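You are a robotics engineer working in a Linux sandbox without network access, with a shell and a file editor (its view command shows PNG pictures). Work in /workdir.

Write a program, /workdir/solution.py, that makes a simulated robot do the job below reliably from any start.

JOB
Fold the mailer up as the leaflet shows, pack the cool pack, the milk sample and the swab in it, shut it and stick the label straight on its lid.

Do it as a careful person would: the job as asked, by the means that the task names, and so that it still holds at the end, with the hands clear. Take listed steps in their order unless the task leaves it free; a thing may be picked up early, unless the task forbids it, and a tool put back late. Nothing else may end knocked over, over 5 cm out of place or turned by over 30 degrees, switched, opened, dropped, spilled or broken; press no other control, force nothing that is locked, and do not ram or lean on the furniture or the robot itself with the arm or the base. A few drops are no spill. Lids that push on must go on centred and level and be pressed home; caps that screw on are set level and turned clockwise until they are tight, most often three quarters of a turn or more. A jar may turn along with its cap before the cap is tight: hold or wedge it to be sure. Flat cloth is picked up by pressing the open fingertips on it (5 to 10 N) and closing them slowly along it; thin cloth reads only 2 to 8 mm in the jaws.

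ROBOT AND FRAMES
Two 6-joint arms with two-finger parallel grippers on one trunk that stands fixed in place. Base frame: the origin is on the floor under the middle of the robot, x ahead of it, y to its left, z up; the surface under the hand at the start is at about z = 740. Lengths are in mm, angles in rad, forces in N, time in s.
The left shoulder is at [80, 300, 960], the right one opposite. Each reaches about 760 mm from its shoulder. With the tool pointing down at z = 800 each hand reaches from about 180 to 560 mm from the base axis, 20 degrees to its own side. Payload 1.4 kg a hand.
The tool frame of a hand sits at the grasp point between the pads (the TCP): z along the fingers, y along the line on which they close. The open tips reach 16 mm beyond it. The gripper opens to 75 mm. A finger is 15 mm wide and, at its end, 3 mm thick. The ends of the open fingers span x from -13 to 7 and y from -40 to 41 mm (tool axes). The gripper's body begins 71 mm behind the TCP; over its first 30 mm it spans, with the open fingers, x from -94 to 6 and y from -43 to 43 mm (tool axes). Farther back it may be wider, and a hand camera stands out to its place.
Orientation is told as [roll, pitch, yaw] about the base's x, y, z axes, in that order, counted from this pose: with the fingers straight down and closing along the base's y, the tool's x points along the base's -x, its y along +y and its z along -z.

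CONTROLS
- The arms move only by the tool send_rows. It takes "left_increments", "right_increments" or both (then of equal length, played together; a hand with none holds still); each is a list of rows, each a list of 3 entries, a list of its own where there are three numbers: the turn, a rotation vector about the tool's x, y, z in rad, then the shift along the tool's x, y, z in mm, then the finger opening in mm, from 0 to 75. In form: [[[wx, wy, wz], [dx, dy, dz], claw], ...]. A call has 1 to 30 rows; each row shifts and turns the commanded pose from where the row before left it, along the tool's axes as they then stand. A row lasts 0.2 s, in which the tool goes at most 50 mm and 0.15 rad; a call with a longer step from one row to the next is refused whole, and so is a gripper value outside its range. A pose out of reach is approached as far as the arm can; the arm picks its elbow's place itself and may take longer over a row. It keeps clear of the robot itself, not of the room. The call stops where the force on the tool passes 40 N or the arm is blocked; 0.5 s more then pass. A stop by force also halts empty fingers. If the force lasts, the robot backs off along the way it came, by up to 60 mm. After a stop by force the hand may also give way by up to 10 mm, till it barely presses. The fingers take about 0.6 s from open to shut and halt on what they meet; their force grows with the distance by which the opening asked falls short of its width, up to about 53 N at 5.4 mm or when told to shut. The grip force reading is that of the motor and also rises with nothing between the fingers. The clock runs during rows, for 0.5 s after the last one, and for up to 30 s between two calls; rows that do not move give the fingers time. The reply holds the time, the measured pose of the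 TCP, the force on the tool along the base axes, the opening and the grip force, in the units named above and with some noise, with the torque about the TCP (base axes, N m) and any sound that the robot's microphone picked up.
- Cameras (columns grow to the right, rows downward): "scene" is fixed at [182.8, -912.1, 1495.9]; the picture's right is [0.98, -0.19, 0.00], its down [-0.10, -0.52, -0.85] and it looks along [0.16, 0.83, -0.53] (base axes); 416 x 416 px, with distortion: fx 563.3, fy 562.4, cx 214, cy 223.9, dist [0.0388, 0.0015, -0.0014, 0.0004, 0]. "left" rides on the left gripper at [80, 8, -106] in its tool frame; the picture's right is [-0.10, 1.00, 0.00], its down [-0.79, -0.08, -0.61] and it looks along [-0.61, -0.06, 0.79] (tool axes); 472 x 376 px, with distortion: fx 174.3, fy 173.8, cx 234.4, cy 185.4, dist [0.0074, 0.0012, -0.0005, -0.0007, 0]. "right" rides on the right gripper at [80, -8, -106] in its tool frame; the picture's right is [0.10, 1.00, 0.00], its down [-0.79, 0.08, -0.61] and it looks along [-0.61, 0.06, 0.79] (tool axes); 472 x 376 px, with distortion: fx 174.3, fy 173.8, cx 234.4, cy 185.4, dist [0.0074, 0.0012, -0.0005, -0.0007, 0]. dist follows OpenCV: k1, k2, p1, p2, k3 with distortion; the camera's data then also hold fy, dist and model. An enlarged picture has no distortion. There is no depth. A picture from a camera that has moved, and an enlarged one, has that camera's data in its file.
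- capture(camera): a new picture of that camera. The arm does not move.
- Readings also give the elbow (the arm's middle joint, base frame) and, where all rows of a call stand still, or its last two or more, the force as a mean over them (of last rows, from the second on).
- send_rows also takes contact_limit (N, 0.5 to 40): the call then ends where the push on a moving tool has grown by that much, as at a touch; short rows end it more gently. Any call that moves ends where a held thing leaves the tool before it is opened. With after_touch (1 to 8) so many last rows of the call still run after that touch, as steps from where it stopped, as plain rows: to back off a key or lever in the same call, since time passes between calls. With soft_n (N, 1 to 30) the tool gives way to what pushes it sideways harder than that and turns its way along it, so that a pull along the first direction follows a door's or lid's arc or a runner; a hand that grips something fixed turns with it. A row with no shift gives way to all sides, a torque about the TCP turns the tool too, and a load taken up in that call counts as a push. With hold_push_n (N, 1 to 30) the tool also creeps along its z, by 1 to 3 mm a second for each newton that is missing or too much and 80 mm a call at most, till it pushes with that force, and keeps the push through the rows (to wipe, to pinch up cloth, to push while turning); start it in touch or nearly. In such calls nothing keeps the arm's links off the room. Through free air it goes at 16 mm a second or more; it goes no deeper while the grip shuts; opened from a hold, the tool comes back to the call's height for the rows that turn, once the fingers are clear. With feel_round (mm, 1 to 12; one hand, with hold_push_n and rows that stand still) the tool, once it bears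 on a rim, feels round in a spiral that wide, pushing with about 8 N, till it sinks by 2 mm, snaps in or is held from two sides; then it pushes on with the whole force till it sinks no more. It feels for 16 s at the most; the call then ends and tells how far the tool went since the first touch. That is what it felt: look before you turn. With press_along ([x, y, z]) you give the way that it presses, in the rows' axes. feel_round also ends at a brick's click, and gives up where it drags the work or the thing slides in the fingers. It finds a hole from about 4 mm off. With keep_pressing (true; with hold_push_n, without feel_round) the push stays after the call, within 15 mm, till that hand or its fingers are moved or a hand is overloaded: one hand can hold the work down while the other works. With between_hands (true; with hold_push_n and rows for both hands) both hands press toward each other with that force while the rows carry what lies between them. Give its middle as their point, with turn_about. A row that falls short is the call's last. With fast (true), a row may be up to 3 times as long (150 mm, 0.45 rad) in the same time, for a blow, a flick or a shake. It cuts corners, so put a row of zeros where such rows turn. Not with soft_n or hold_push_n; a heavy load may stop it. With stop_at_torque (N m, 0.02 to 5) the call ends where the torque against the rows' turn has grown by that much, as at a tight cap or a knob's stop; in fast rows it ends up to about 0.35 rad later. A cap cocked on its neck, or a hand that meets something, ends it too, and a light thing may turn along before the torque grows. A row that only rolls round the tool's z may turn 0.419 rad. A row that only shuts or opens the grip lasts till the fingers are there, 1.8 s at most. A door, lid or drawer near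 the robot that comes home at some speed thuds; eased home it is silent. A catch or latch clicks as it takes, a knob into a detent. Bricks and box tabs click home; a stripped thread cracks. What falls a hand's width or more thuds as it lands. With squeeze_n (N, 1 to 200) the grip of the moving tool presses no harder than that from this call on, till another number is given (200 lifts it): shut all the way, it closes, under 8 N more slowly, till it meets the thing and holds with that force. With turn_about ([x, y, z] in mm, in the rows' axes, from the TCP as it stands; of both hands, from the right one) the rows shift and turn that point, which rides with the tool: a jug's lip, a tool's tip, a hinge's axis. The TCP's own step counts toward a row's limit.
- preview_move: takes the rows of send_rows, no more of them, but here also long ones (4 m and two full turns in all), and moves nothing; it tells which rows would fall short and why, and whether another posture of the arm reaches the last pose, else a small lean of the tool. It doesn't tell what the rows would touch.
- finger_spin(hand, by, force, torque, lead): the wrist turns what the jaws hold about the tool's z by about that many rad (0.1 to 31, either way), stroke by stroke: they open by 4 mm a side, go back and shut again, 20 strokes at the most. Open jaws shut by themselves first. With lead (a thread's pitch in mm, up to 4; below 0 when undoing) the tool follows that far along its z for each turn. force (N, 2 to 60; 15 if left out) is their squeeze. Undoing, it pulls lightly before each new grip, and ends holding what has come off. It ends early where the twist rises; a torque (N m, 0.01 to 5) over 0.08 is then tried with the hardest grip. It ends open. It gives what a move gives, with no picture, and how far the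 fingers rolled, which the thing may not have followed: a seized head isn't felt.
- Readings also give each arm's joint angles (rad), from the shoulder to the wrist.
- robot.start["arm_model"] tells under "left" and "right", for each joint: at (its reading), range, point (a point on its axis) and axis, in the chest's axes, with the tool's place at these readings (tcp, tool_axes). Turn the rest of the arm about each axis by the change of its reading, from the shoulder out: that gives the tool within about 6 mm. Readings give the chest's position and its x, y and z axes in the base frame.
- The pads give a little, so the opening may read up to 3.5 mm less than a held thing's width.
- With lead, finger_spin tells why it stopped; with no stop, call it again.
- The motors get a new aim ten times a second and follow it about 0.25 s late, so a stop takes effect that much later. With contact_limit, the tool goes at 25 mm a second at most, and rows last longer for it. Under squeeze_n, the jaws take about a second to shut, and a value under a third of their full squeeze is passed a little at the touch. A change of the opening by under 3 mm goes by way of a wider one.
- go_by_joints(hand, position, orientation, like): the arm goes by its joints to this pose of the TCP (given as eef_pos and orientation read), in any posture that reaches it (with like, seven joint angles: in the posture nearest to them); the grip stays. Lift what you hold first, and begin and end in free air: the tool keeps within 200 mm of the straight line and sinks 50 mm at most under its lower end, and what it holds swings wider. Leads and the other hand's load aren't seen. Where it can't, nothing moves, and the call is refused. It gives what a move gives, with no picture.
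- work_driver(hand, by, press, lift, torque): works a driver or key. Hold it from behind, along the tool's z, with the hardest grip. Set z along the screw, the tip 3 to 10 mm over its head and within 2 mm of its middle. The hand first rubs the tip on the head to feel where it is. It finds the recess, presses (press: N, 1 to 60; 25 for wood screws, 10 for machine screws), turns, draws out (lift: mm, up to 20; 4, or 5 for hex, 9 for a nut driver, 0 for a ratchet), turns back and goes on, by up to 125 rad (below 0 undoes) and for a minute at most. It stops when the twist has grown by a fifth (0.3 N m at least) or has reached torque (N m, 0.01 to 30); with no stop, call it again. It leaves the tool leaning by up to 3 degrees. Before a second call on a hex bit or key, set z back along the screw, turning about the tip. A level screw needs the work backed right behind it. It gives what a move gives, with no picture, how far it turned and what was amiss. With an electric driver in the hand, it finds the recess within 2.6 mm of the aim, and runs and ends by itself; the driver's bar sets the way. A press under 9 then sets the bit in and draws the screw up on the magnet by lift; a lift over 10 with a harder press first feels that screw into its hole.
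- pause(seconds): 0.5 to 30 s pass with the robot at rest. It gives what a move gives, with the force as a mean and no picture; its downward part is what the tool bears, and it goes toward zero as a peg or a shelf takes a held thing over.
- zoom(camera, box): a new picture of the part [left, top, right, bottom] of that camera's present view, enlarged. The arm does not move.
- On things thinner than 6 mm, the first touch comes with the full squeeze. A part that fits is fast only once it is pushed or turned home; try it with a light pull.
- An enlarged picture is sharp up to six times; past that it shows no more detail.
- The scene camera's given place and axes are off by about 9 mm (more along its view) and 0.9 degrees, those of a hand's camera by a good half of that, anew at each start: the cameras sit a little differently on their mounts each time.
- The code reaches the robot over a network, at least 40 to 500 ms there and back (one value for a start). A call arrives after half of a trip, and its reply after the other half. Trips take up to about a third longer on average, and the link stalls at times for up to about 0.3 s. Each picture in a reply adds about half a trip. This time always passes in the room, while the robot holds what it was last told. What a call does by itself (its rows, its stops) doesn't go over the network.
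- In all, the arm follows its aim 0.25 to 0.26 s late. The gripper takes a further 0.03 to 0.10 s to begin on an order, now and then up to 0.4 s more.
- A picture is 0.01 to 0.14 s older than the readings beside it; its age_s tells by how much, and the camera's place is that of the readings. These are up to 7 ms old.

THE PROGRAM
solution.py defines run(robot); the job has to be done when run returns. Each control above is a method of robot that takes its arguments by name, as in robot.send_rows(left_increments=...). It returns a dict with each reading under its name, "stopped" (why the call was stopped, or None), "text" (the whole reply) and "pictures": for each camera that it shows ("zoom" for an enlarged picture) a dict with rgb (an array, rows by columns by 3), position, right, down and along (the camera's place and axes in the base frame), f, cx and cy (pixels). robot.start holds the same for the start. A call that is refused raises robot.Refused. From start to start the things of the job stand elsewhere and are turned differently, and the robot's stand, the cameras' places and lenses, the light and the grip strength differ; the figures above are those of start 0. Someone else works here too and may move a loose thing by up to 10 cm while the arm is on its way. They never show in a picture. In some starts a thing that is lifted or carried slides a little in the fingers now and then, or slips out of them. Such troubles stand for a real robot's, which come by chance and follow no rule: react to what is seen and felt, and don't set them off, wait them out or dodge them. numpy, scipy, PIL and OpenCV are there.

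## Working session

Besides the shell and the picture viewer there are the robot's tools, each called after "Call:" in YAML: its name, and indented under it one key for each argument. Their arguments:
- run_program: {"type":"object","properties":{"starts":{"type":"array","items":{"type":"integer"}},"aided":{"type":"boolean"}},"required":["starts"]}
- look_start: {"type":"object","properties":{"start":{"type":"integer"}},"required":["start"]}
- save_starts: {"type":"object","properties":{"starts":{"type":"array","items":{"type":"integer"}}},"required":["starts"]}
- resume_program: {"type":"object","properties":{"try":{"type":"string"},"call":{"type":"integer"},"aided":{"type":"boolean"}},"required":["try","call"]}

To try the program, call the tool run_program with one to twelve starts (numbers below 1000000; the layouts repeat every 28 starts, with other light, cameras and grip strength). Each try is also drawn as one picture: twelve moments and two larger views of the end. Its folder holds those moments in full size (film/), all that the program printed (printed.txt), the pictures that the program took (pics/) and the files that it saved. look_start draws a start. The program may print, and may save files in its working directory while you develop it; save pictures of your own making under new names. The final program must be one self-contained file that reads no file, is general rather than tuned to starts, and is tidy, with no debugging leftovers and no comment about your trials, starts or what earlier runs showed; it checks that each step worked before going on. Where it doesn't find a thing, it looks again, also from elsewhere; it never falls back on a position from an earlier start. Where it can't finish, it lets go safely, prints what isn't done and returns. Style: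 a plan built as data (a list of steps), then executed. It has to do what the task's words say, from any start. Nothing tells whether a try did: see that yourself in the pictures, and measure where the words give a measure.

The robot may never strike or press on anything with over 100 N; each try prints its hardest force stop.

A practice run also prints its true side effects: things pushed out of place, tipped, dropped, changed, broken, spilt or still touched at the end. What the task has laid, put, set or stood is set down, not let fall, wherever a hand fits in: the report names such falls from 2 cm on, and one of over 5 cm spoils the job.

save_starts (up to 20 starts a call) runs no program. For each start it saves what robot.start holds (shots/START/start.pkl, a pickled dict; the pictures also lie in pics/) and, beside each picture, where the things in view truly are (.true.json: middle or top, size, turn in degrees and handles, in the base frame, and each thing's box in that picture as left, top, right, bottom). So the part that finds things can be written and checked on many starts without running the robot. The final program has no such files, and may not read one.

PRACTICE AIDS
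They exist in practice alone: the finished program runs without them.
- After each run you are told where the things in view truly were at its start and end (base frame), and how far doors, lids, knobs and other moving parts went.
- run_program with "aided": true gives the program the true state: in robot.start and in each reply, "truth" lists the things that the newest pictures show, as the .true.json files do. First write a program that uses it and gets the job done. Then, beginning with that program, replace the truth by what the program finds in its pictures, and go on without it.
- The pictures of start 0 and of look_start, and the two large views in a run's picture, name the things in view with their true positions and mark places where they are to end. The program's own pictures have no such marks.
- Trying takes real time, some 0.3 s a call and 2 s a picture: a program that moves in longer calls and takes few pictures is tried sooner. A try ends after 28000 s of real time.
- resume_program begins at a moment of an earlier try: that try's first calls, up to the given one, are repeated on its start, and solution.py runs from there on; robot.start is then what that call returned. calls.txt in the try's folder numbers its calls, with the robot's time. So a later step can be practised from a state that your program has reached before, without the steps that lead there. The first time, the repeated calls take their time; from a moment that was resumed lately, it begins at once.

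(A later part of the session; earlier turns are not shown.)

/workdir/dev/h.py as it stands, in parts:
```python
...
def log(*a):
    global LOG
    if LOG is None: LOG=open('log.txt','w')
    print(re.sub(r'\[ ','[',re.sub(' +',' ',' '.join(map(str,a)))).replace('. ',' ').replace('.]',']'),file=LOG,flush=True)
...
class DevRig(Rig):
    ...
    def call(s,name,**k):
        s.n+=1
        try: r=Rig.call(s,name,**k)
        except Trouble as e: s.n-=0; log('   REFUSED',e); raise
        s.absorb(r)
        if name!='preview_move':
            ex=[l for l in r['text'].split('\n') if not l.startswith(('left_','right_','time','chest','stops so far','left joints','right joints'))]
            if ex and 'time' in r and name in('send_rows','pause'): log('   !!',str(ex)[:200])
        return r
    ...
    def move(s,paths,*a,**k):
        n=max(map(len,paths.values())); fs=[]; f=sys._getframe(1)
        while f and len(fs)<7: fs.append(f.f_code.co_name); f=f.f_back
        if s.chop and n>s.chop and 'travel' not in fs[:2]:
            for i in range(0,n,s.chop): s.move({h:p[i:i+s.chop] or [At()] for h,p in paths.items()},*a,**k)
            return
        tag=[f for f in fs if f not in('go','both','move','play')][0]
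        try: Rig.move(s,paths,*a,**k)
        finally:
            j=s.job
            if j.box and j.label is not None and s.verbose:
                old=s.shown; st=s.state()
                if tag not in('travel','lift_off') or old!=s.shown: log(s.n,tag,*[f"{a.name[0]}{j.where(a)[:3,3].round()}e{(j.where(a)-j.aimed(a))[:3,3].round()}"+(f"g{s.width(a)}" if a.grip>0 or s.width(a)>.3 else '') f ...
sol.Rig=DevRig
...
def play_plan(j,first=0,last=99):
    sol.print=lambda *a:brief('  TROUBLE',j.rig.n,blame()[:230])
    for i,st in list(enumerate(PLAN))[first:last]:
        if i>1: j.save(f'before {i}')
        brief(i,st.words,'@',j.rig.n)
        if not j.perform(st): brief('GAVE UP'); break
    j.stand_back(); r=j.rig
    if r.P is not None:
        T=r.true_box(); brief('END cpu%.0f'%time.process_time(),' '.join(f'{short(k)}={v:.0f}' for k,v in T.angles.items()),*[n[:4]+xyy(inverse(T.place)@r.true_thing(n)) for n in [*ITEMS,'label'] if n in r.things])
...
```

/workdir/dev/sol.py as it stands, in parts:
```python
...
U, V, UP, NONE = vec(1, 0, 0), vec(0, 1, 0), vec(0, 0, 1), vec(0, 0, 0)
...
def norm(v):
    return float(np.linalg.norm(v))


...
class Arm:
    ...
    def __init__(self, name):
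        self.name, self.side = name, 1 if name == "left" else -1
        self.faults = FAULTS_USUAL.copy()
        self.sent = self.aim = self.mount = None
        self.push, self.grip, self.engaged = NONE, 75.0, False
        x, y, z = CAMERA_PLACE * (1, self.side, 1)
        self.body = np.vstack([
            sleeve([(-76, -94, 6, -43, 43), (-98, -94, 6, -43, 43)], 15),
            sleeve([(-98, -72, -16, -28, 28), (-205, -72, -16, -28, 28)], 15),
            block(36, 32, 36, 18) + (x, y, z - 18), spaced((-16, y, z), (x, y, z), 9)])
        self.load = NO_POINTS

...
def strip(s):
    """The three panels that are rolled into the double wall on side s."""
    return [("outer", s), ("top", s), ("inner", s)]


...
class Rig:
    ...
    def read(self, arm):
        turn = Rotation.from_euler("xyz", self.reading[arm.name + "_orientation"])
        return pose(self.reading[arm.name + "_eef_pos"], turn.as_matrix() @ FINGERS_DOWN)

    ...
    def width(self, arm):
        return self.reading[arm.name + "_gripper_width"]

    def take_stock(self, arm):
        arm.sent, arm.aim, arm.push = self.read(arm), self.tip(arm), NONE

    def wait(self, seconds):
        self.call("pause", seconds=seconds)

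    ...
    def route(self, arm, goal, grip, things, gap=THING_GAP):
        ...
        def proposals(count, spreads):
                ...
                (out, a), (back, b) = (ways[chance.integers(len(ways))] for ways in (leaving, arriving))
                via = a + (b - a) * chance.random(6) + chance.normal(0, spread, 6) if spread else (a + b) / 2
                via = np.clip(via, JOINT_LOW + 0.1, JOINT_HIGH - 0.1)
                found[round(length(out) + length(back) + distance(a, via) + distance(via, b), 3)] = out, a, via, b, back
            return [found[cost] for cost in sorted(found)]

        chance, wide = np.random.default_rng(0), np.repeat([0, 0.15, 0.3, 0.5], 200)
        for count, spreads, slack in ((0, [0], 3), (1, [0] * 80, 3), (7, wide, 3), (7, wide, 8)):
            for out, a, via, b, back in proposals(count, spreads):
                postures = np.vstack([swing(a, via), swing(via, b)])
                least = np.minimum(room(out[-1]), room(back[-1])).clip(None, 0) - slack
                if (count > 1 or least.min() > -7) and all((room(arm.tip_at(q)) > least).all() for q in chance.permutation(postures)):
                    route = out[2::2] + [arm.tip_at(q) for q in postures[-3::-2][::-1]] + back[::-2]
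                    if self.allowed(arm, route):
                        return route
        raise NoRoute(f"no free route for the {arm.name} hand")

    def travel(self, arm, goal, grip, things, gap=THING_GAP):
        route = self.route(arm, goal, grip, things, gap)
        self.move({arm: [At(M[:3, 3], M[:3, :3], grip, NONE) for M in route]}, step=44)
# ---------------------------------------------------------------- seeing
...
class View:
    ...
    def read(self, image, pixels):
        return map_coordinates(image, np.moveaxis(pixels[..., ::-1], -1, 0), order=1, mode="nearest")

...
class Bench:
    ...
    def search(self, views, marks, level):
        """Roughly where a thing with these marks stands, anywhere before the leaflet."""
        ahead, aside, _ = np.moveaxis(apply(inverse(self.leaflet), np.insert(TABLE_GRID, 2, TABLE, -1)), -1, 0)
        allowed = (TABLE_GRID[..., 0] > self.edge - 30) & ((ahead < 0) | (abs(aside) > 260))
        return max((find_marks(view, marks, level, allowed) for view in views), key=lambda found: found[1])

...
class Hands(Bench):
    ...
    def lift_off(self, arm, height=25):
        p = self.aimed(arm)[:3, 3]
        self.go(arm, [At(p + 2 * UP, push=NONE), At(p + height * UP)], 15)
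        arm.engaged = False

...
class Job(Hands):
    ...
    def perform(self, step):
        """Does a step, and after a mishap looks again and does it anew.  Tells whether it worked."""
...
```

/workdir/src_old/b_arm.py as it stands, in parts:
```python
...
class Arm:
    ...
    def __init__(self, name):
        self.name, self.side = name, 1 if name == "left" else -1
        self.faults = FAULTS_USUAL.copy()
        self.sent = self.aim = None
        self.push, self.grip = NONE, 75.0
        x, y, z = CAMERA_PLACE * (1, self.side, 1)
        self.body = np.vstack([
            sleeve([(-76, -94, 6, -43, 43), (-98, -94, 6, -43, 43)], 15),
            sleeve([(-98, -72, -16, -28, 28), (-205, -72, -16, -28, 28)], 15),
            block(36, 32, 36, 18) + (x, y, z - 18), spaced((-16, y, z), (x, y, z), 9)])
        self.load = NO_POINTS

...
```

```bash
cd /workdir; cat src/h_job.py src/i_plan.py
```

```text
# ---------------------------------------------------------------- the steps

class Job(Hands):
    """The steps of the job.  Each goes on from what is seen, and raises Trouble unless it has worked."""

    def check(self, flap, least):
        self.look()
        if self.box.angles[flap] < least:
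            raise Trouble(f"the {title(flap)} stands at only {self.box.angles[flap]:.0f} degrees")

    def rise(self, flap, u, v):
        """How high over the table a point of a flap is."""
        return apply(self.box.frame(flap), (u, v, 0))[2]

    def check_raised(self, flap, u, v):
        self.look()
        if self.rise(flap, u, v) < 12:
            raise Trouble(f"the {title(flap)} still lies on the table")

    def lift_front(self):
        if self.rise("front", -120, 0) < 12:
            self.press(self.left, vec(35, -42, 2.5), stance(-50, 0, 20), 18)
            self.expect("front", 15, 0, 45)
            self.prise(self.right, self.left, -U, vec(-59, -45, 0), 61, stance(90, -2), 44, 14)
            self.check_raised("front", -120, 0)

    def fold_front(self):
        def leaning(angle):
            return stance(90, np.interp(angle, [20, 50, 110, 140], [-3, -11, -11, -5]), -np.clip((angle - 70) / 2.5, 0, 25))

        self.press(self.left, vec(35, 38, 2.5), stance(-50, 0, 20), 18)
        self.go(self.left, [At(push=-18 * UP - 4 * U)])
        self.crease(self.right, "front", (-106, -55), leaning, 151, 14)
        for s in (1, -1):
            self.expect(("front ear", s), -28, -50, 10)
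        self.lift_off(self.right, 45)
        self.lift_off(self.left)
        self.check("front", 72)

    def fold_front_ear(self, s):
        arm, holder, ear = self.arm[s], self.arm[-s], ("front ear", s)
        self.press(holder, vec(30, -70 * s, 2.5), stance(20 * s, 0, -25 * s), 10)
        self.crease(arm, ear, (-97, 128 * s), lambda a: stance(s * np.interp(a, [0, 140], [55, -45]), 0, 12 * s), 150)
        self.lift_off(arm, 50)
        self.lift_off(holder)
        self.expect("front", self.box.angles["front"], 50, 110)
        self.check(ear, 76)

    def right_front(self):
        """Stands the front wall upright, which folding its ears has bent back."""
        if self.box.angles["front"] < 85:
            self.press(self.left, vec(35, 38, 2.5), stance(-50, 0, 20), 12)
            self.crease(self.right, "front", (-106, -55), lambda a: stance(90, -11, -10), 97, 0, 0.5)
            self.expect("front", 88, 60, 110)
            self.lift_off(self.right, 45)
            self.lift_off(self.left)
            self.check("front", 83)

    def lift_back_ear(self, s):
        arm, holder, ear = self.arm[s], self.arm[-s], ("back ear", s)
        if self.rise(ear, 85, 143.5 * s) < 12:
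            self.press(holder, vec(80, -15 * s, 2.5), stance(0, -10, -12 * s), 15)
            self.expect(ear, 15, 0, 45)
            self.prise(arm, holder, V * s, vec(85, 87.6 * s, 0), 56, stance(0, 0, 3 * s), 40, 10)
            self.check_raised(ear, 85, 143.5 * s)

    def fold_back_ear(self, s):
        arm, holder, ear = self.arm[s], self.arm[-s], ("back ear", s)
        self.press(holder, vec(80, -15 * s, 2.5), stance(0, -10, -12 * s), 15)
        self.crease(arm, ear, (85, 130.5 * s), lambda a: stance(0, -5, s * np.clip(a / 4, 3, 25)), 150, 13)
        self.lift_off(arm, 45)
        self.lift_off(holder)
        self.check(ear, 76)

    def expect_strip(self, s, stage):
        """A side strip is about this far along its way from flat to rolled."""
        def shape(at):
            return dict(zip(strip(s), (np.interp(at, range(len(STRIP_STAGES)), a) for a in zip(*STRIP_STAGES))))

        self.box.angles.update(shape(stage))
        self.unsure[strip(s)[0]] = [shape(at) for at in np.arange(0, len(STRIP_STAGES) - 0.9, 0.2)]
        self.unsure.update({name: [{}] for name in strip(s)[1:]})

    def lift_side(self, s):
        arm, holder, flap = self.arm[s], self.arm[-s], ("inner", s)
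        if self.rise(flap, 0, 219.5 * s) < 12:
            self.press(holder, vec(0, -20 * s, 2.5), stance(0, 0, -10 * s), 15)
            self.expect_strip(s, 1)
            self.prise(arm, holder, V * s, vec(0, 149.5 * s, 0), 70, stance(0, 0, 3 * s), 55, 10)
            self.check_raised(flap, 0, 219.5 * s)

    def swing_back(self, s, start, end, lean):
        """Turns the back wall up by one of its ears, gripped firmly; the other hand hands it over."""
        arm, partner, ear = self.arm[s], self.arm[-s], ("back ear", s)

        def at(angle):
            F = self.box.bent({ear: 90, "back": angle}).frame(ear)
            return At(apply(F, (95, 124 * s, CARD / 2)), stance(0, lean + start - angle + 3 * s))

        self.pinch(arm, at(start).p, at(start).R, 32, 36)
        if partner.engaged:
            self.shift_held(BOX_POSES)
            self.release(partner)
        self.go(arm, [at(a) for a in spaced(start, end, 4)[1:]] + [At(push=-2 * UP)], 8)
        self.box.angles.update({ear: 90, "back": end})

    def shift_held(self, needs):
        """While both hands hold the mailer, takes it to where these poses can be reached."""
        goal = self.work_place(needs)
        if goal is not self.box.place:
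            grips = {arm: self.aimed(arm) for arm in self.arm.values()}
            self.rig.move({arm: [At(M[:3, 3], M[:3, :3]), At()] for arm, M in grips.items()}, goal, 6)
            self.box.place = goal

    def raise_back(self):
        """Leaves the left hand holding the back wall up by its ear."""
        if self.box.angles["back"] < 25:
            self.swing_back(-1, self.box.angles["back"], 45, np.clip((350 - self.box.place[0, 3]) / 2, 0, 30))
        self.swing_back(1, self.box.angles["back"], 90, 0)
        hinge, M = vec(59, 87.6, 0), self.aimed(self.left)
        self.go(self.left, [At(hinge + about(UP, -15) @ (M[:3, 3] - hinge), about(UP, -15) @ M[:3, :3]),
                            At(push=-6 * UP), At()], 8)
        self.box.angles["back ear", 1] = 75
        self.expect("back", 88, 30, 100)

    def stroke(self, s, keys):
        """Waypoints that push a side's strip through shapes, each with the finger's bite and lean."""
        def at(outer, top, inner, bite, grip, lean, across, down):
            box, R = self.box.bent(dict(zip(strip(s), (outer, top, inner)))), stance(0, lean)
            push = -s * V * across - UP * down
            p = self.touching(self.arm[s], box, ("inner", s), (-8, (219.5 - bite) * s), R, bite, grip)
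            return At(p + push * (0.4, 0.4, 0.1), R, grip, push)

        return [at(*key) for a, b in zip(keys, keys[1:]) for key in np.linspace(a, b, 5)[:-1]] + [at(*keys[-1])]

    def stand_strip(self, s):
        arm, rest = self.arm[s], [self.box.angles[name] for name in strip(s)]
        bite = np.clip(self.rise(("inner", s), 0, 219.5 * s) - 2, 8, 19)
        path = self.stroke(s, [(*rest, bite, 0, -5, 1.5, 0), (6, 30, 22, bite, 0, -10, 2.5, 0),
                               (25, 36, 30, bite, 0, -18, 1.3, 0), (50, 45, 28, bite, 0, -26, 1, 0),
                               (80, 52, 22, bite, 0, -32, 1, 1)])
        self.reach(arm, path[0].p + 10 * s * V + 14 * UP, path[0].R)
        self.expect_strip(s, 3)
        self.go(arm, [At(path[0].p + 10 * s * V)] + path, 8)
        self.rig.wait(2)
        self.go(arm, [At(at.p + 6 * UP, push=NONE) for at in path[:9:-2]] + [At(path[10].p + 25 * s * V + 6 * UP)], 12)

    def roll_strip(self, s):
        arm = self.arm[s]
        path = self.stroke(s, [(40, 28, 10, 33, 40, -26, 0, 0), (65, 42, 20, 33, 46, -30, 2, 0.5),
                               (88, 58, 30, 32, 54, -32, 3, 3), (90, 70, 50, 27, 53, -32, 1, 4),
                               (90, 78, 68, 21, 38, -32, -1, 5), (90, 86, 82, 14, 22, -32, 0, 6)])
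        if not arm.engaged:
            self.reach(arm, path[0].p + 30 * s * V, path[0].R, 40)
        self.expect_strip(s, len(STRIP_STAGES) - 1)
        self.go(arm, [At(path[0].p + 10 * s * V, path[0].R, 40)] + path, 8)

    def lock_strip(self, s):
        """Pinches the foot of the double wall till its tabs are over their slots, and presses them home."""
        arm = self.arm[s]
        for grip, z in [(18, 14), (13, 12), (9, 11), (14, 9)]:
            self.go(arm, [At(vec(-8, s * (87.5 - max(grip - 14, 0) / 2), z), stance(0, -32, -5 * s), grip, -4 * UP),
                          At(), At()])
        self.go(arm, [At(vec(-8, 87 * s, 16), stance(0, -32), 22, NONE), At(vec(-8, 86 * s, 76))], 12)
        self.go(arm, [At(grip=3), At(), At(vec(-8, 85.5 * s, 67))], 5)
        self.go(arm, [At(vec(-8, 85.5 * s, 62), push=-16 * UP), At(), At()], 5)
        self.lift_off(arm)

    def close_side(self, s):
        """Rolls a side wall over its ears, while the other hand holds the mailer."""
        holder = self.arm[-s]
        if self.box.angles["inner", s] < 75:
            if s < 0:
                self.raise_back()
                self.look()
            else:
                self.pinch(holder, vec(-60, -35, 38), stance(90, -2, -40))
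                self.go(holder, [At(push=-4 * UP)])
            if self.box.angles["outer", s] < 20:
                self.stand_strip(s)
            self.roll_strip(s)
            self.lock_strip(s)
            self.release(holder)
            self.check(("inner", s), 75)

    def pack(self, name):
        """Puts an item in; one that lies awkwardly is first set down nearer, for another grip."""
        for _ in range(2):
            goal = self.box.place @ PACKED[name]
            self.carry(name, [goal] + self.spare_places(name, self.box.points()))
            if norm((self.items[name] - goal)[:3, 3]) < 1:
                place, score = fit_marks(self.look(), ITEMS[name].marks[:1], self.items[name], (6, 3))
                place = inverse(self.box.place) @ place
                if score > 0.2 and (abs(place[:2, 3]) < (40, 62)).all():
                    self.packed[name] = place
                    del self.items[name]
                    return
        raise Trouble(f"the {name} isn't in the box")

    def lid_stance(self, s):
        return stance(-90 * s, (90 - self.box.angles["back"] - self.box.angles["lid"]) * 1.4, 45 * s)

    def fold_wing(self, s):
        arm, holder = self.arm[s], self.arm[-s]
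        self.pinch(holder, apply(self.box.frame("lid"), (218, -47 * s, CARD / 2)), self.lid_stance(-s), 70, 40)
        self.crease(arm, ("wing", s), (190, 120 * s),
                    lambda a: stance(-90 * s, np.interp(a, [0, 160], [15, -20]), 45 * s), 142, run_up=24)
        self.release(arm, 0, 50)
        self.release(holder, 40, 80)
        self.expect("lid", self.box.angles["lid"], -25, 40)
        self.check(("wing", s), 72)

    def back_up(self):
        """Sets the right fingertips behind the back wall, so that the box can't slide away.

        Returns their waypoint for each force that they have to take.
        """
        R = stance(0, 22, -58)
        p = self.touching(self.right, self.box, "back", (103, -8), R)
        self.reach(self.right, p + 20 * U, R)
        self.go(self.right, [At(p)], 6)
        return lambda force: At(p - 0.4 * force * U, push=-force * U)

    def back_off(self):
        self.go(self.right, [At(self.aimed(self.right)[:3, 3] + 20 * U, push=NONE)], 8)
        self.right.engaged = False

    def fold_tuck(self):
        arm, rest, peak = self.left, self.box.angles["tuck"], 86
        grip = pose((260, 20, CARD / 2), self.box.frame("lid")[:3, :3].T @ self.lid_stance(1))
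        backing = self.back_up()

        def at(angle, force):
            M = self.box.bent({"tuck": angle}).frame("tuck") @ grip
            return At(M[:3, 3] + 0.4 * force * U, M[:3, :3], 0, force * U), backing(force)

        self.pinch(arm, *at(rest, 0)[0][:2], 65, 40)
        self.expect("tuck", 0.6 * peak, 0, 90)
        self.both(arm, self.right, [at(a, 0.4 + a / 90) for a in spaced(rest, peak, 6)] + [(At(), At())] * 25
                  + [at(a, 0) for a in spaced(peak, 0.6 * peak, 6)], 20)
        self.release(arm, 24, 65)
        self.back_off()
        self.expect("lid", self.box.angles["lid"], -25, 40)
        self.check("tuck", 38)

    def shut_lid(self):
        """Straddles the lid's front edge: one finger steers the tuck in, the other keeps the lid down."""
        arm, rest = self.left, self.box.angles["tuck"]
        rise = 180 - self.box.angles["back"] - self.box.angles["lid"]
        backing = self.back_up()

        def at(rise, tuck, free, force, down):
            box = self.box.bent({"lid": 180 - self.box.angles["back"] - rise, "tuck": tuck})
            near, far = apply(box.frame("tuck"), (273, -8, 0)), apply(box.frame("lid"), (203, -8, 0))
            lean = np.degrees(np.arctan2(near[2] - far[2], far[0] - near[0]))
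            tilt = about(V, np.interp(free, [0, 1], [min(lean, -10), -10]))
            grip = np.interp(free, [0, 1], [norm(far - near), 66])
            p = near + tilt[:, 0] * grip / 2 if lean > -10 else far - tilt[:, 0] * grip / 2
            return At(p + 0.4 * force * U, tilt @ about(U, -25) @ stance(-90), grip, force * U - down * UP), backing(force)

        keys = [(rise + 10, rest, 0, 0, 0), (rise - 10, rest + 5, 0, 0, 0.5), (68, rest + 10, 0, 0, 1),
                (52, 68, 0, 0.3, 1.5), (45, 80, 0, 1.5, 1), (41, 95, 0, 2.5, 1), (39, 108, 0, 3.5, 1),
                (30, 109, 0, 3.5, 1), (23, 106, 0, 2.5, 2), (20, 104, 1, 0, 2), (10, 100, 1, 0, 3),
                (0, 95, 1, 0, 5), (-3, 92, 1, 0, 9)]
        pairs = [at(*key) for a, b in zip(keys, keys[1:]) for key in np.linspace(a, b, 4)[:-1]] + [at(*keys[-1])]
        self.reach(arm, *pairs[0][0][:3])
        self.expect("lid", 180 - self.box.angles["back"], -10, 105)
        self.expect("tuck", 85, 40, 110)
        self.both(arm, self.right, pairs, 8)
        self.rig.wait(3)
        self.back_off()
        self.lift_off(arm, 50)
        self.check("lid", 172 - self.box.angles["back"])

    def label_stance(self):
        """The pinch on the label's free end, with the camera on the side that leaves the arm more room."""
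        def room(R):
            return min(self.right.slack(self.right.posture(self.label @ pose(p, R)), 36).min()
                       for p in (vec(-29, 0, 2) - 35 * R[:, 2], vec(15, 0, 90)))

        usual, other = (about(V, -40) @ stance(yaw) for yaw in (90, -90))
        return usual if room(usual) > min(room(other), 2) else other

    def stick_label(self):
        arm, rig, start, end = self.right, self.rig, vec(-29, 0, 2), vec(-26, -10, 63)
        self.label = self.inspect(arm, "label", self.label)
        R, slope = self.label_stance(), vec(1 - cos(55), 0, sin(55))
        self.make_ready(poses((-1, end + 17 * slope, R, 10), (-1, end + 77 * slope + 22 * UP, R, 0),
                              (-1, end + vec(-55, 0, 30), R, 10), (1, (-28, -10, 61), stance(-90, 0, 25), 0)))
        self.travel(arm, self.label @ pose(start - 35 * R[:, 2], R), 36)
        arm.engaged = True
        rig.move({arm: [At(start), At(), At(vec(-25, 0, 15), grip=14), At(grip=0), At(), At(), At()]}, self.label, 5)
        rig.move({arm: [At(vec(-32, 0, 0) + far * slope) for far in spaced(20, 110, 10)]}, self.label, 5)
        arm.load = lattice((0, -30, 0), (80, 30, 0), 10).reshape(-1, 3) @ about(V, 65).T @ R
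        path = [At(end + far * slope) for far in spaced(77, 17, 6)] + [At(push=-UP)]
        self.reach(arm, path[0].p + 22 * UP, R)
        self.go(arm, path, 5)
        arm.load = NO_POINTS
        self.press(self.left, vec(15, -10, 62), stance(-90, 12, 35), 8)
        p = self.aimed(arm)[:3, 3]
        self.go(arm, [At(grip=10), At(), At(), At(p - 12 * U - 3 * UP), At(p - 30 * U - 3 * UP), At(p - 60 * U + 20 * UP)], 4)
        arm.engaged = False
        self.lift_off(self.left)
        self.press(self.left, vec(-28, -10, 61), stance(-90, 0, 25), 8)
        self.lift_off(self.left)

    def stand_back(self):
        self.let_go()
        for arm in self.arm.values():
            with suppress(Trouble):
                self.park(arm)

    def perform(self, step):
        """Does a step, and after a mishap looks again and does it anew.  Tells whether it worked."""
        for attempt in range(TRIES):
            try:
                if attempt and self.leaflet is not None:
                    self.let_go()
                    self.look(far=32)
                if step.needs:
                    self.make_ready(step.needs)
                step.action(self, *step.arguments)
                return True
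            except Trouble as trouble:
                print(f"Trying to {step.words}: {trouble}.")
        return False
# ---------------------------------------------------------------- the plan

Step = namedtuple("Step", "words action arguments needs", defaults=[(), ()])
TRIES = 4
SIDES = {1: "left", -1: "right"}

FRONT_POSES = poses((-1, (-132, -50, 14), stance(90, -2), 0), (1, (35, -42, 16), stance(-50, 0, 20), 0))
UPRIGHT_POSES = poses((-1, (-85, -55, 47), stance(90, -11, -10), 0), (1, (35, 38, 16), stance(-50, 0, 20), 0))
FRONT_EAR_POSES = {s: poses((s, (-101, 111 * s, 40), stance(55 * s, 0, 12 * s), 0),
                            (-s, (30, -70 * s, 16), stance(20 * s, 0, -25 * s), 0)) for s in SIDES}
BACK_EAR_POSES = {s: poses((s, (85, 154 * s, 40), stance(0, 0, 3 * s), 0),
                           (-s, (80, -15 * s, 16), stance(0, -10, -12 * s), 0)) for s in SIDES}
STRIP_POSES = {s: poses((s, (0, 232 * s, 14), stance(0, 0, 3 * s), 0),
                        (-s, (0, -20 * s, 16), stance(0, 0, -10 * s), 0)) for s in SIDES}
BACK_POSES = poses((-1, (93, -88, 70), stance(0, -3), 36), (-1, (85, -88, 60), stance(0, -25), 0),
                   (1, (85, 88, 90), stance(0, 3), 36))
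ROLL_POSES = {s: poses((s, (-8, 80 * s, 57), stance(0, -32), 53), (s, (-8, 235 * s, 14), stance(0, -5), 0))
              for s in SIDES}
LID_POSES = poses((-1, (87, -8, 45), stance(0, 22, -58), 0), (1, (94, -8, 211), stance(-90, -10, 25), 64),
                  (1, (-54, -8, 63), stance(-90, -10, 25), 66), (1, (68, 66, 248), stance(-90, 3, 45), 40),
                  *[(s, (92, 120 * s, 131), stance(-90 * s, 15, 45 * s), 0) for s in SIDES])
BOX_POSES = poses((1, (23, 94, 37), stance(-10, -42, 9), 0)) + ROLL_POSES[-1] + ROLL_POSES[1] + LID_POSES

PLAN = [
    Step("measure the arms against the blank", Job.calibrate_arms),
    Step("find the things on the table", Job.survey_table),
    Step("lift the front wall off the table", Job.lift_front, (), FRONT_POSES),
    Step("fold the front wall up", Job.fold_front, (), FRONT_POSES),
    *[Step(f"fold the {SIDES[s]} front ear in", Job.fold_front_ear, (s,), FRONT_EAR_POSES[s]) for s in SIDES],
    Step("stand the front wall upright", Job.right_front, (), UPRIGHT_POSES),
    *[Step(f"{verb} the {SIDES[s]} back ear", action, (s,), BACK_EAR_POSES[s])
      for s in SIDES for verb, action in (("lift", Job.lift_back_ear), ("fold", Job.fold_back_ear))],
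    *[Step(f"lift the {SIDES[s]} side off the table", Job.lift_side, (s,), STRIP_POSES[s]) for s in SIDES],
    Step("raise the back wall and roll the right side over its ears", Job.close_side, (-1,), BACK_POSES),
    Step("roll the left side over its ears", Job.close_side, (1,), ROLL_POSES[1][:1]),
    *[Step(f"pack the {name}", Job.pack, (name,)) for name in ITEMS],
    *[Step(f"fold the lid's {SIDES[s]} wing", Job.fold_wing, (s,), LID_POSES) for s in SIDES],
    Step("fold the tuck flap", Job.fold_tuck, (), LID_POSES),
    Step("shut the lid", Job.shut_lid, (), LID_POSES),
    Step("stick the label on the lid", Job.stick_label),
]


def run(robot):
    job = Job(robot)
    for number, step in enumerate(PLAN):
        if not job.perform(step):
            print("Not done: " + "; ".join(step.words for step in PLAN[number:]) + ".")
            break
    job.stand_back()
```

```bash
cd /workdir; awk '/## 2 lift/,/## 7/' runs/056_start19/log.txt | cut -c1-200 | grep -v '^ *!! \[.heard' | head -120
```

```text
## 2 lift the front wall off the table @ 166
## 169 inspect cool pack (-1.6,-8.1,2.0) moved 4
173 carry l[-124 304 5]e[-0 -2 0]g49.2 | M(-9,-2,-0) 
174 carry l[-125 304 29]e[-1 -2 -1]g49.2 | M(-9,-2,-0) 
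177 carry l[-30 409 14]e[1 -3 1]g49.2 | M(-9,-2,-0) 
178 carry l[-29 411 6]e[2 -2 1]g49.2 | M(-9,-2,-0) 
179 carry l[-32 409 5]e[-1 -3 0]g57.7 | M(-9,-2,-0) 
180 carry l[-31 411 85]e[0 -2 0]g57.7 | M(-9,-2,-0) 
## 180 carried cool pack (400.0,340.0,0.0) err (-4.0,-4.0,0.0) tilt 0
## 183 inspect milk sample (7.7,6.4,34.0) moved 3
187 carry l[9 321 14]e[-0 -1 2]g43.8 | M(-9,-2,-0) 
188 carry l[9 321 37]e[-1 -1 -0]g43.8 | M(-9,-2,-0) 
191 carry l[-143 366 19]e[1 -1 -1]g43.8 | M(-9,-2,-0) 
192 carry l[-142 367 12]e[2 -0 -0]g43.8 | M(-9,-2,-0) 
193 carry l[-144 366 11]e[-0 -1 -1]g53.7 | M(-9,-2,-0) 
194 carry l[-144 367 84]e[-0 -0 -1]g53.7 | M(-9,-2,-0) 
## 194 carried milk sample (280.0,320.0,0.0) err (-10.0,-3.0,-34.0) tilt 0
## 197 inspect swab (-8.3,-5.9,0.0) moved 1
201 carry l[153 315 5]e[1 0 2]g18.6 | M(-9,-2,-0) 
202 carry l[152 313 27]e[0 -1 -1]g18.6 | M(-9,-2,-0) 
205 carry l[148 349 11]e[0 -1 0]g18.6 | M(-9,-2,-0) 
206 carry l[148 350 4]e[0 -0 1]g18.6 | M(-9,-2,-0) 
207 carry l[150 348 5]e[2 -2 2]g27.8 | M(-9,-2,-0) 
208 carry l[148 348 82]e[0 -2 -3]g27.8 | M(-9,-2,-0) 
## 208 carried swab (560.0,240.0,180.0) err (13.0,3.0,0.0) tilt 0
## 208 slide to (370.0,15.0,0.0)
211 press l[2 106 3]e[2 -0 1] | M(-9,-2,-0) 
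214 press r[1 -107 1]e[1 -1 -0] | M(-9,-2,-0) 
215 slide l[-9 189 3]e[4 -3 1] r[36 -13 2]e[2 2 0] | M(-3,69,8) 
## 223 look (9.3,0.8,0.2) drift24 | err FIX
226 press l[34 -42 2]e[-1 -0 1] | 
229 prise r[-122 -41 -1]e[0 4 -1] | 
230 prise r[-109 -37 0]e[7 8 0] l[26 -42 -1]e[-9 0 -1] | 
231 prise r[-76 -35 45]e[25 10 1] l[28 -41 0]e[-7 1 -0] | front=4
232 prise r[-131 -44 44]e[-0 1 0] l[33 -44 2]e[-2 -2 1] | 
233 prise r[-118 -38 -1]e[5 7 -1] | 
234 prise r[-109 -35 -0]e[7 10 -0] l[26 -42 0]e[-9 0 -0] | 
235 prise r[-92 -36 42]e[8 9 -2] l[29 -41 0]e[-6 1 -0] | front=48
236 prise r[-131 -44 43]e[-1 1 -1] l[33 -44 2]e[-2 -2 1] | front=21
237 prise r[-123 -41 -2]e[-0 4 -2] | 
238 prise r[-107 -37 2]e[9 8 2] l[26 -42 0]e[-9 -0 -0] | front=23
239 prise r[-87 -36 42]e[14 9 -2] l[28 -42 0]e[-7 0 -0] | front=55
240 prise r[-130 -45 45]e[0 -0 1] l[34 -43 2]e[-1 -1 1] | front=27
 !! ['right hand out of reach, approached as far as the arm can: row 3 (row 3: the arm would meet the other arm; short by 6.0 mm and 0.0 rad)']
## TROUBLE 241 sol.Trouble: a move ended early (out of reach) @ play:661 < move:641 < move:65 < go:1314 < lift_off:1330 < prise:1389 < lift_front:1619 < perform:1917
242 release l[33 -16 42]e[-1 10 -17] | M(-0,4,-0) 
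243 release r[-134 -45 121]e[-3 1 -0] | M(-0,4,-0) 
## 249 look (10.0,-0.1,0.1) drift4 front=27 | err FIX
===== 249 before 3 t=336 cpu=29
## 3 fold the front wall up @ 249
252 press l[32 57 -4]e[-3 19 -5] | 
253 fold_front l[30 57 -5]e[-5 19 -5] | 
256 crease r[-25 -53 28]e[-6 2 1] | front=136 rfe=-2 lfe=-2
257 settle r[-26 -53 25]e[-9 2 1] | front=138 rfe=-5 lfe=-5
258 settle r[-26 -53 25]e[-10 2 2] | rfe=-7 lfe=-7
260 crease r[-83 -54 47]e[-1 1 2] | front=82 rfe=-1 lfe=-1
## 268 look (9.7,1.0,0.2) drift1 front=82 lfe=-1 rfe=-1 | err front+35 FIX
===== 268 before 4 t=382 cpu=31
## 4 fold the left front ear in @ 268
271 press r[29 -71 2]e[-1 -1 1] | 
274 crease l[-42 67 30]e[-1 12 -12] | front=64 lfe=141
275 settle l[-46 65 29]e[-2 12 -13] | front=62 lfe=150
277 crease l[-27 118 34]e[2 11 -10] | lfe=88
278 lift_off l[-28 115 84]e[1 7 -10] | front=68
## 285 look (9.8,0.7,0.1) drift0 lfe=88 front=68 | err FIX
===== 285 before 5 t=417 cpu=33
## 5 fold the right front ear in @ 285
288 press l[28 84 -0]e[-2 14 -1] | 
291 crease r[-57 -52 48]e[-6 2 2] | front=60 rfe=158
293 crease r[-42 -108 51]e[-2 0 1] | rfe=93
294 lift_off r[-43 -107 99]e[-3 1 -1] | front=66
## 301 look (9.8,0.7,0.1) drift0 rfe=93 front=66 | err FIX
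===== 301 before 6 t=449 cpu=34
## 6 stand the front wall upright @ 301
304 press l[34 55 -4]e[-1 17 -4] | 
307 crease r[-50 -52 52]e[6 3 4] | front=92
309 crease r[-95 -55 40]e[-3 -0 3] | front=82
## 317 look (9.9,0.6,0.1) drift0 front=82 | err FIX
## TROUBLE 317 sol.Trouble: the front stands at only 82 degrees @ check:1604 < right_front:1652 < perform:1917
## 323 look (10.0,0.6,0.1) drift0 | err FIX
326 press l[31 56 -4]e[-4 18 -4] | 
329 crease r[-53 -53 51]e[3 2 3] | front=89
331 crease r[-78 -55 46]e[-3 -0 0] | front=82
## 339 look (10.0,0.3,0.1) drift0 front=82 | err FIX
## TROUBLE 339 sol.Trouble: the front stands at only 82 degrees @ check:1604 < right_front:1652 < perform:1917
## 345 look (10.1,0.2,0.1) drift0 | err FIX
348 press l[34 56 -4]e[-1 18 -4] | 
351 crease r[-53 -54 51]e[3 1 2] | front=89
353 crease r[-77 -55 47]e[-1 0 1] | front=82
## 361 look (10.0,0.3,0.1) drift0 front=82 | err FIX
## TROUBLE 361 sol.Trouble: the front stands at only 82 degrees @ check:1604 < right_front:1652 < perform:1917
## 367 look (10.0,0.3,0.1) drift0 | err FIX
370 press l[31 57 -3]e[-4 19 -4] | 
373 crease r[-53 -52 52]e[3 3 4] | front=89
375 crease r[-78 -54 47]e[-2 1 1] | front=82
## 383 look (10.0,0.9,0.1) drift1 front=82 | err FIX
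## TROUBLE 383 sol.Trouble: the front stands at only 82 degrees @ check:1604 < right_front:1652 < perform:1917
## GAVE UP
## END cpu41 floor=0 front=82 back=0 lid=-0 tuck=-0 lfe=88 lbe=0 lw=0 lo=0 lt=0 li=-0 rfe=93 rbe=0 rw=0 ro=-0 rt=0 ri=-0 cool(18.0,337.9,4.4) milk(-106.2,309.2,-29.6) swab(176.2,250.8,-175.6) labe(99.
```

```bash
cd /workdir; cat tmp/v.py tmp/mont.py tmp/sv.py | head -80; ls runs/056_start19 | head -50; ls tmp
```

```text
import sys,glob,os; sys.path.insert(0,'/workdir/tmp')
from mont import *
d=sorted(glob.glob('/workdir/runs/*'))[-1] if len(sys.argv)<2 or sys.argv[1]=='-' else glob.glob('/workdir/runs/'+sys.argv[1])[0]
print(d)
if os.path.exists(d+'/log.txt'): print(open(d+'/log.txt').read())
f=[x for x in sorted(glob.glob(d+'/pics/*.png')) if not os.path.basename(x).startswith('000')]
if len(sys.argv)>2: f=eval('f['+sys.argv[2]+']')
if f: mont(f[-12:],4 if len(f)>6 else 3 if len(f)>4 else 2,1,'/workdir/tmp/m1.png',[os.path.basename(x) for x in f[-12:]])
import sys,cv2,numpy as np
def mont(files,cols,scale=1,out='tmp/m.png',labels=None):
    ims=[cv2.imread(f) if isinstance(f,str) else f for f in files]
    h=max(i.shape[0] for i in ims); w=max(i.shape[1] for i in ims)
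    rows=(len(ims)+cols-1)//cols
    M=np.zeros((rows*h,cols*w,3),np.uint8)
    for k,i in enumerate(ims):
        i=i.copy()
        if labels: cv2.putText(i,str(labels[k]),(3,14),0,0.5,(0,255,255),1)
        M[k//cols*h:k//cols*h+i.shape[0],k%cols*w:k%cols*w+i.shape[1]]=i
    if scale!=1: M=cv2.resize(M,None,fx=scale,fy=scale,interpolation=cv2.INTER_CUBIC if scale>1 else cv2.INTER_AREA)
    cv2.imwrite(out,M)
import sys; sys.path[:0]=['/workdir/dev','/workdir/tmp']
from h import *
from mont import mont
ims=[]
for d in sys.argv[1:]:
  for f in sorted(glob.glob(f'/workdir/runs/{d}/scan*.pkl')):
    for raw in pickle.load(open(f,'rb'))['views']:
        v=unraw(raw); im=v.rgb[...,::-1].copy(); im[cv2.Canny(v.hidden*255,1,2)>0]=(0,255,255); ims.append(im[::-1,::-1])
mont(ims,6,.6,'/workdir/tmp/m1.png')
brief.txt
calls.txt
film
film.png
log.txt
look0223.pkl
look0249.pkl
look0268.pkl
look0285.pkl
look0301.pkl
look0317.pkl
look0323.pkl
look0339.pkl
look0345.pkl
look0361.pkl
look0367.pkl
look0383.pkl
pics
printed.txt
scan0154.pkl
scan0163.pkl
solution.py
state166.pkl
state249.pkl
state268.pkl
state285.pkl
state301.pkl
a.py
b.py
beam.pkl
beam.py
blank.png
bound.pkl
build.py
c.py
cal.pkl
cover.py
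d.py
e.py
k.py
keys.py
lay.py
layouts.pkl
log.txt
m1.png
m2.png
mont.py
o1
o2
prof
ready.py
rec.pkl
sv.py
t1.py
t2.py
t3.py
t4.py
t5.py
t6.py
top.py
v.py
```

```bash
cd /workdir; awk '{print $3}' runs/056_start5/calls.txt | head -3; head -5 runs/056_start5/calls.txt | cut -c1-200; awk 'NR<760{print $0}' runs/056_start5/calls.txt | cut -c1-60 | awk '{print $2,$3}' | sed 's/[0-9.]*//g' | uniq -c | awk '$1>6' | head; sed -n '1,30p' runs/056_start5/log.txt | cut -c1-250; cat runs/056_start5/printed.txt | head; grep -n '!!' runs/056_start25/log.txt | cut -c1-250 | grep -v heard | head
```

```text
s
s
s
1 0.1 s capture
2 0.2 s capture
3 0.3 s capture
4 0.8 s preview_move
5 3.2 s send_rows
    759  s
## 0 measure the arms against the blank @ 0
## 1 find the things on the table @ 751
## 772 inspect label (3.9,10.4,1.0) moved 3
===== 772 before 2 t=271 cpu=91
## 2 lift the front wall off the table @ 772
## 775 inspect cool pack (10.3,0.9,2.0) moved 0
779 carry l[-45 352 6]e[0 1 1]g49.6 | M(3,-5,-2) 
780 carry l[-45 353 30]e[-0 1 -0]g49.6 | M(3,-5,-2) 
783 carry l[87 502 15]e[1 -0 2]g49.6 | M(3,-5,-2) 
784 carry l[87 503 7]e[-0 1 2]g49.6 | M(3,-5,-2) 
785 carry l[85 502 6]e[-1 0 1]g57.4 | M(3,-5,-2) 
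786 carry l[86 503 86]e[-1 1 1]g57.4 | M(3,-5,-2) 
## 786 carried cool pack (480.0,400.0,180.0) err (-8.0,11.0,-1.0) tilt 0
## 789 inspect milk sample (-12.1,4.2,32.0) moved 4
## FIX
## 807 inspect milk sample (-8.3,6.8,29.0) moved 65
811 carry l[178 192 13]e[0 1 1]g43.7 | M(3,-5,-1) 
812 carry l[178 192 36]e[1 1 -1]g43.7 | M(3,-5,-1) 
815 carry l[-128 452 21]e[-0 1 1]g43.7 | M(3,-5,-2) 
816 carry l[-128 453 15]e[-0 1 3]g43.7 | M(3,-5,-2) 
817 carry l[-129 452 14]e[-2 -0 2]g53.9 | M(3,-5,-2) 
818 carry l[-130 451 86]e[-3 -1 1]g53.9 | M(3,-5,-2) 
## 818 carried milk sample (260.0,400.0,0.0) err (11.0,-6.0,-28.0) tilt 0
## 821 inspect swab (11.9,3.2,2.0) moved 4
## FIX
## 828 inspect swab (10.0,8.0,1.0) moved 13
## FIX
## 836 inspect swab (11.0,8.0,1.0) moved 14
## FIX
## TROUBLE 840 sol.Trouble: the swab isn't where it was seen @ approach:1566 < carry:1575 < carry:112 < clear_away:1512 < make_ready:1498 < perform:1916
23: !! ['stopped in row 14 (left hand): the arm was blocked (hand on something outside); the commanded pose is now the measured one']
34: !! ['right hand out of reach, approached as far as the arm can: row 2 (row 2: the arm would meet the other arm; short by 10.0 mm and 0.0 rad)']
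37: !! ['right hand out of reach, approached as far as the arm can: row 8 (row 8: the arm would meet the other arm; short by 13.0 mm and 0.0 rad)']
```

```bash
cd /workdir; awk '/## 2 lift/,/## 7 /' runs/056_start25/log.txt | cut -c1-170 | sed -n '8,40p'; cat tmp/ready.py dev/dry.py
```

```text
157 carry l[-6 330 6]e[0 1 1]g57.6 | M(-10,3,0) 
158 carry l[-7 329 85]e[-0 0 0]g57.6 | M(-10,3,0) 
## 158 carried cool pack (560.0,380.0,0.0) err (-5.0,5.0,0.0) tilt 0
## 158 slide to (400.0,15.0,0.0)
161 press l[-1 106 2]e[-1 0 0] | M(-10,4,1) 
164 press r[0 -108 2]e[0 -2 0] | M(-10,4,1) 
165 slide l[-49 30 1]e[4 4 -1] r[29 -169 3]e[-2 -0 1] | M(-20,-59,20) 
## 173 look (7.6,-5.8,-0.4) drift15 | err FIX
176 press l[33 -40 1]e[-2 2 0] | 
179 prise r[-116 -40 0]e[7 5 0] | 
180 prise r[-109 -39 2]e[7 6 2] l[25 -40 -1]e[-10 2 -2] | 
 !! ['stopped in row 14 (left hand): the arm was blocked (hand on something outside); the commanded pose is now the measured one']
181 prise r[-76 -33 37]e[0 0 0] l[32 -43 4]e[0 0 0] | front=5
## TROUBLE 181 sol.Trouble: a move ended early (stopped in row 14 (left hand): the arm was blocked (hand on something outside); the commanded pose is now the measured one
182 release l[27 -24 54]e[-6 1 -6] | 
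183 release r[-85 -36 93]e[-1 -2 -3] | 
## 189 look (7.5,-6.7,-0.8) drift1 front=5 | err FIX
192 press l[25 -37 -1]e[-10 5 -2] | 
195 prise r[-125 -45 -2]e[-3 -0 -2] | 
196 prise r[-110 -44 -0]e[7 1 -0] l[18 -37 -4]e[-17 5 -4] | 
197 prise r[-97 -44 35]e[3 1 -9] l[21 -36 -3]e[-14 6 -3] | front=41
198 prise r[-129 -42 36]e[2 3 -8] l[25 -37 -2]e[-10 5 -2] | front=17
 !! ['right hand out of reach, approached as far as the arm can: row 2 (row 2: the arm would meet the other arm; short by 10.0 mm and 0.0 rad)']
## TROUBLE 199 sol.Trouble: a move ended early (out of reach) @ play:661 < move:641 < move:65 < go:1314 < lift_off:1330 < prise:1389 < lift_front:1619 < perform:1917
200 release l[26 -14 34]e[-1 7 -22] | M(-0,2,-0) 
 !! ['right hand out of reach, approached as far as the arm can: row 8 (row 8: the arm would meet the other arm; short by 13.0 mm and 0.0 rad)']
201 release r[-132 -42 84]e[0 0 0] | M(-0,2,-0) 
## 207 look (8.6,-6.4,-0.6) drift2 front=17 | err FIX
===== 207 before 3 t=310 cpu=27
## 3 fold the front wall up @ 207
210 press l[36 42 1]e[1 4 1] | 
211 fold_front l[32 43 0]e[-3 5 -0] | 
215 crease r[-14 -59 31]e[5 -4 3] | M(2,-1,1) lfe=-16 front=142 rfe=-16
import sys; sys.path.insert(0,'/workdir/dev')
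from dry import *
for s in sys.argv[1:]:
    j=make('055_start'+s); r=j.rig; j.items={n:r.true_thing(n) for n in ITEMS}; j.label=r.true_thing('label'); j.edge={'18':200,'2':120,'20':200,'22':250,'25':250,'9':300}[s]
    j.leaflet=r.gauge@on_table(*{'18':(688,15),'2':(585,-164),'20':(683,-171),'22':(735,-50),'25':(735,-9),'9':(787,-65)}[s],0); out=[]
    s0=Job.slide; c0=Job.carry
    def slide(j,route): s0(j,route); print('   slide',xyy(route[-1]),end='')
    def carry(j,n,g): c0(j,n,g); print('   carry',n,xyy(j.items[n]),end='')
    Dry.slide=slide; Dry.carry=carry; t=time.time(); print('\n==',s,xyy(j.box.place),end='')
    for st in PLAN[2:int(os.environ.get('N',99))]:
        try:
            if st.needs: j.make_ready(st.needs)
            P=j.box.place; st.action(j,*st.arguments)
            if P is not j.box.place: print('   moved in',st.words[:12],xyy(j.box.place),end='')
        except Trouble: print('\n',st.words,blame()[:200]); break
    print('\n cpu',round(time.time()-t))
"""dry run on an ideal robot: records the poses that each step takes"""
import sys,os; sys.path.insert(0,'/workdir/dev'); os.chdir('/workdir/tmp')
from h import *
class Fake:
    class Refused(Exception): pass
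    def rd(s):
        r={'time':0,'stopped':None,'text':'','pictures':{}}
        for a in s.j.arm.values():
            M=a.command(a.aim,a.grip,NONE); r[a.name+'_eef_pos']=M[:3,3]; r[a.name+'_orientation']=Rotation.from_matrix(M[:3,:3]@FINGERS_DOWN).as_euler('xyz'); r[a.name+'_gripper_width']=max(a.grip,2)
        return r
    def __getattr__(s,n): return lambda **k:s.rd()
class Dry(Dev):
    def look(s,far=0):
        for k in s.unsure:
            if abs(s.box.angles[k]-15)<1: s.box.angles[k]=19
        s.box_views(); s.unsure={}
    def view(s,*a,**k): return None
    def inspect(s,arm,name,place): return place
    def holds(s,n): return True
    def check(s,f,l): s.look()
sol.fit_marks=lambda v,m,p,*a:(p,1)
def make(run,rec=None):
    j=pickle.load(open(glob.glob(f'/workdir/runs/{run}/state*')[0],'rb')); j.__class__=Dry; F=Fake(); F.j=j; j.rig.robot=F; j.rig.verbose=0; j.rig.reading=F.rd()
    j.packed={}; j.unsure={}; return j
```

```bash
cd /workdir; awk 'NR<760{print $4}' runs/056_start5/calls.txt | uniq -c | awk '{n+=$1} $1>3{print n,$0}' | head; for s in 19 25 9; do awk '{print $4}' runs/056_start$s/calls.txt | uniq -c | awk '{n+=$1} $1>3{printf "%s:%s:%s ",n,$1,$2}'; echo; done; cat solution.py; cat tmp/build.py
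```

```text
712     634 preview_move
136:25:preview_move 180:5:send_rows 194:5:send_rows 208:5:send_rows 217:5:send_rows 243:16:send_rows 258:4:send_rows 
158:5:send_rows 167:5:send_rows 183:6:send_rows 201:8:send_rows 292:15:send_rows 306:4:send_rows 381:15:send_rows 423:15:send_rows 454:15:send_rows 485:15:send_rows 516:15:send_rows 
157:5:send_rows 
import sys; sys.path.insert(0,'/workdir/dev')
from h import *
@guarded
def run(robot):
    play_plan(begin(robot,cls=Watch))
import glob
s=''.join(open(f).read() for f in sorted(glob.glob('/workdir/src/*.py')))
open('/workdir/dev/sol.py','w').write(s.rstrip()+'\n')
```

```bash
cd /workdir; cat > tmp/ed.py <<'E'
import sys,glob
def sub(a,b,n=1):
    fs=[f for f in glob.glob('/workdir/src/*.py')+['/workdir/dev/h.py'] if a in open(f).read()]
    assert len(fs)==1,(len(fs),a[:80])
    s=open(fs[0]).read(); assert n is None or s.count(a)==n,(s.count(a),a[:80]); open(fs[0],'w').write(s.replace(a,b))
def method(name,new):
    """replace a def (by exact 'def name(' ) with new text"""
    import re
    fs=[f for f in glob.glob('/workdir/src/*.py') if re.search(r'^ {0,4}def '+name+r'\(',open(f).read(),re.M)]
    assert len(fs)==1,(fs,name)
    L=open(fs[0]).read().split('\n'); i=[k for k,l in enumerate(L) if re.match(r' {0,4}def '+name+r'\(',l)]; assert len(i)==1,i; i=i[0]
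    ind=len(L[i])-len(L[i].lstrip()); j=i+1
    while j<len(L) and (not L[j].strip() or len(L[j])-len(L[j].lstrip())>ind): j+=1
    while not L[j-1].strip(): j-=1
    new=new.strip('\n')
    L[i:j+(0 if new else 1)]=new.split('\n') if new else []; open(fs[0],'w').write('\n'.join(L))
def build():
    exec(open('/workdir/tmp/build.py').read())
E
cat > tmp/e.py <<'E'
from ed import *
sub('''        self.push, self.grip, self.engaged = NONE, 75.0, False
''','''        self.push, self.grip = NONE, 75.0
        self.engaged = self.astray = False
''')
sub('''                for arm in self.arm.values():
                    self.take_stock(arm)
                if "left the tool" not in stopped:''','''                for arm in self.arm.values():
                    arm.astray = True
                    if reply["stopped"] or f"{arm.name} hand out of reach" in reply["text"]:
                        self.take_stock(arm)
                if "left the tool" not in stopped:''')
sub('''    def wait(self, seconds):''','''    def rein_in(self, arm):
        """After a stop it isn't known exactly what an arm was last told; this tells it anew."""
        self.take_stock(arm)
        with suppress(Trouble):
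            self.call("go_by_joints", hand=arm.name, position=list(self.reading[arm.name + "_eef_pos"]),
                      orientation=list(self.reading[arm.name + "_orientation"]))
            arm.astray = False

    def wait(self, seconds):''')
sub('''        route = self.route(arm, goal, grip, things, gap)
''','''        if arm.astray:
            self.rein_in(arm)
        route = self.route(arm, goal, grip, things, gap)
''')
sub('''            for out, a, via, b, back in proposals(count, spreads):
''','''            refused = 0
            for out, a, via, b, back in proposals(count, spreads):
''')
sub('''                        return route
        raise NoRoute''','''                        return route
                    if (refused := refused + 1) > 7:
                        break
        raise NoRoute''')
sub('''        self.lift_off(arm)
        self.lift_off(holder)

    def touching''','''        self.lift_off(holder)
        self.lift_off(arm)

    def touching''')
sub('''        if not j.perform(st): brief''','''        if not j.perform(st._replace(action=getattr(type(j),st.action.__name__))): brief''')
sub('''        if name!='preview_move':
''','''        if name=='preview_move':
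            if 'fall short' in r['text']: log('   pv',r['text'][:200].replace('\\n',' '))
        else:
''')
sub('''name in('send_rows','pause'): log(''','''name in('send_rows','pause','go_by_joints'): log(''')
sub('''+(f"g{s.width(a)}"''','''+(f"d{norm((a.sent-s.read(a))[:3,3]):.0f}" if norm((a.sent-s.read(a))[:3,3])>12 else '')+(f"g{s.width(a)}"''')
build()
E
cd tmp && python e.py
```

```text
(no output)
```

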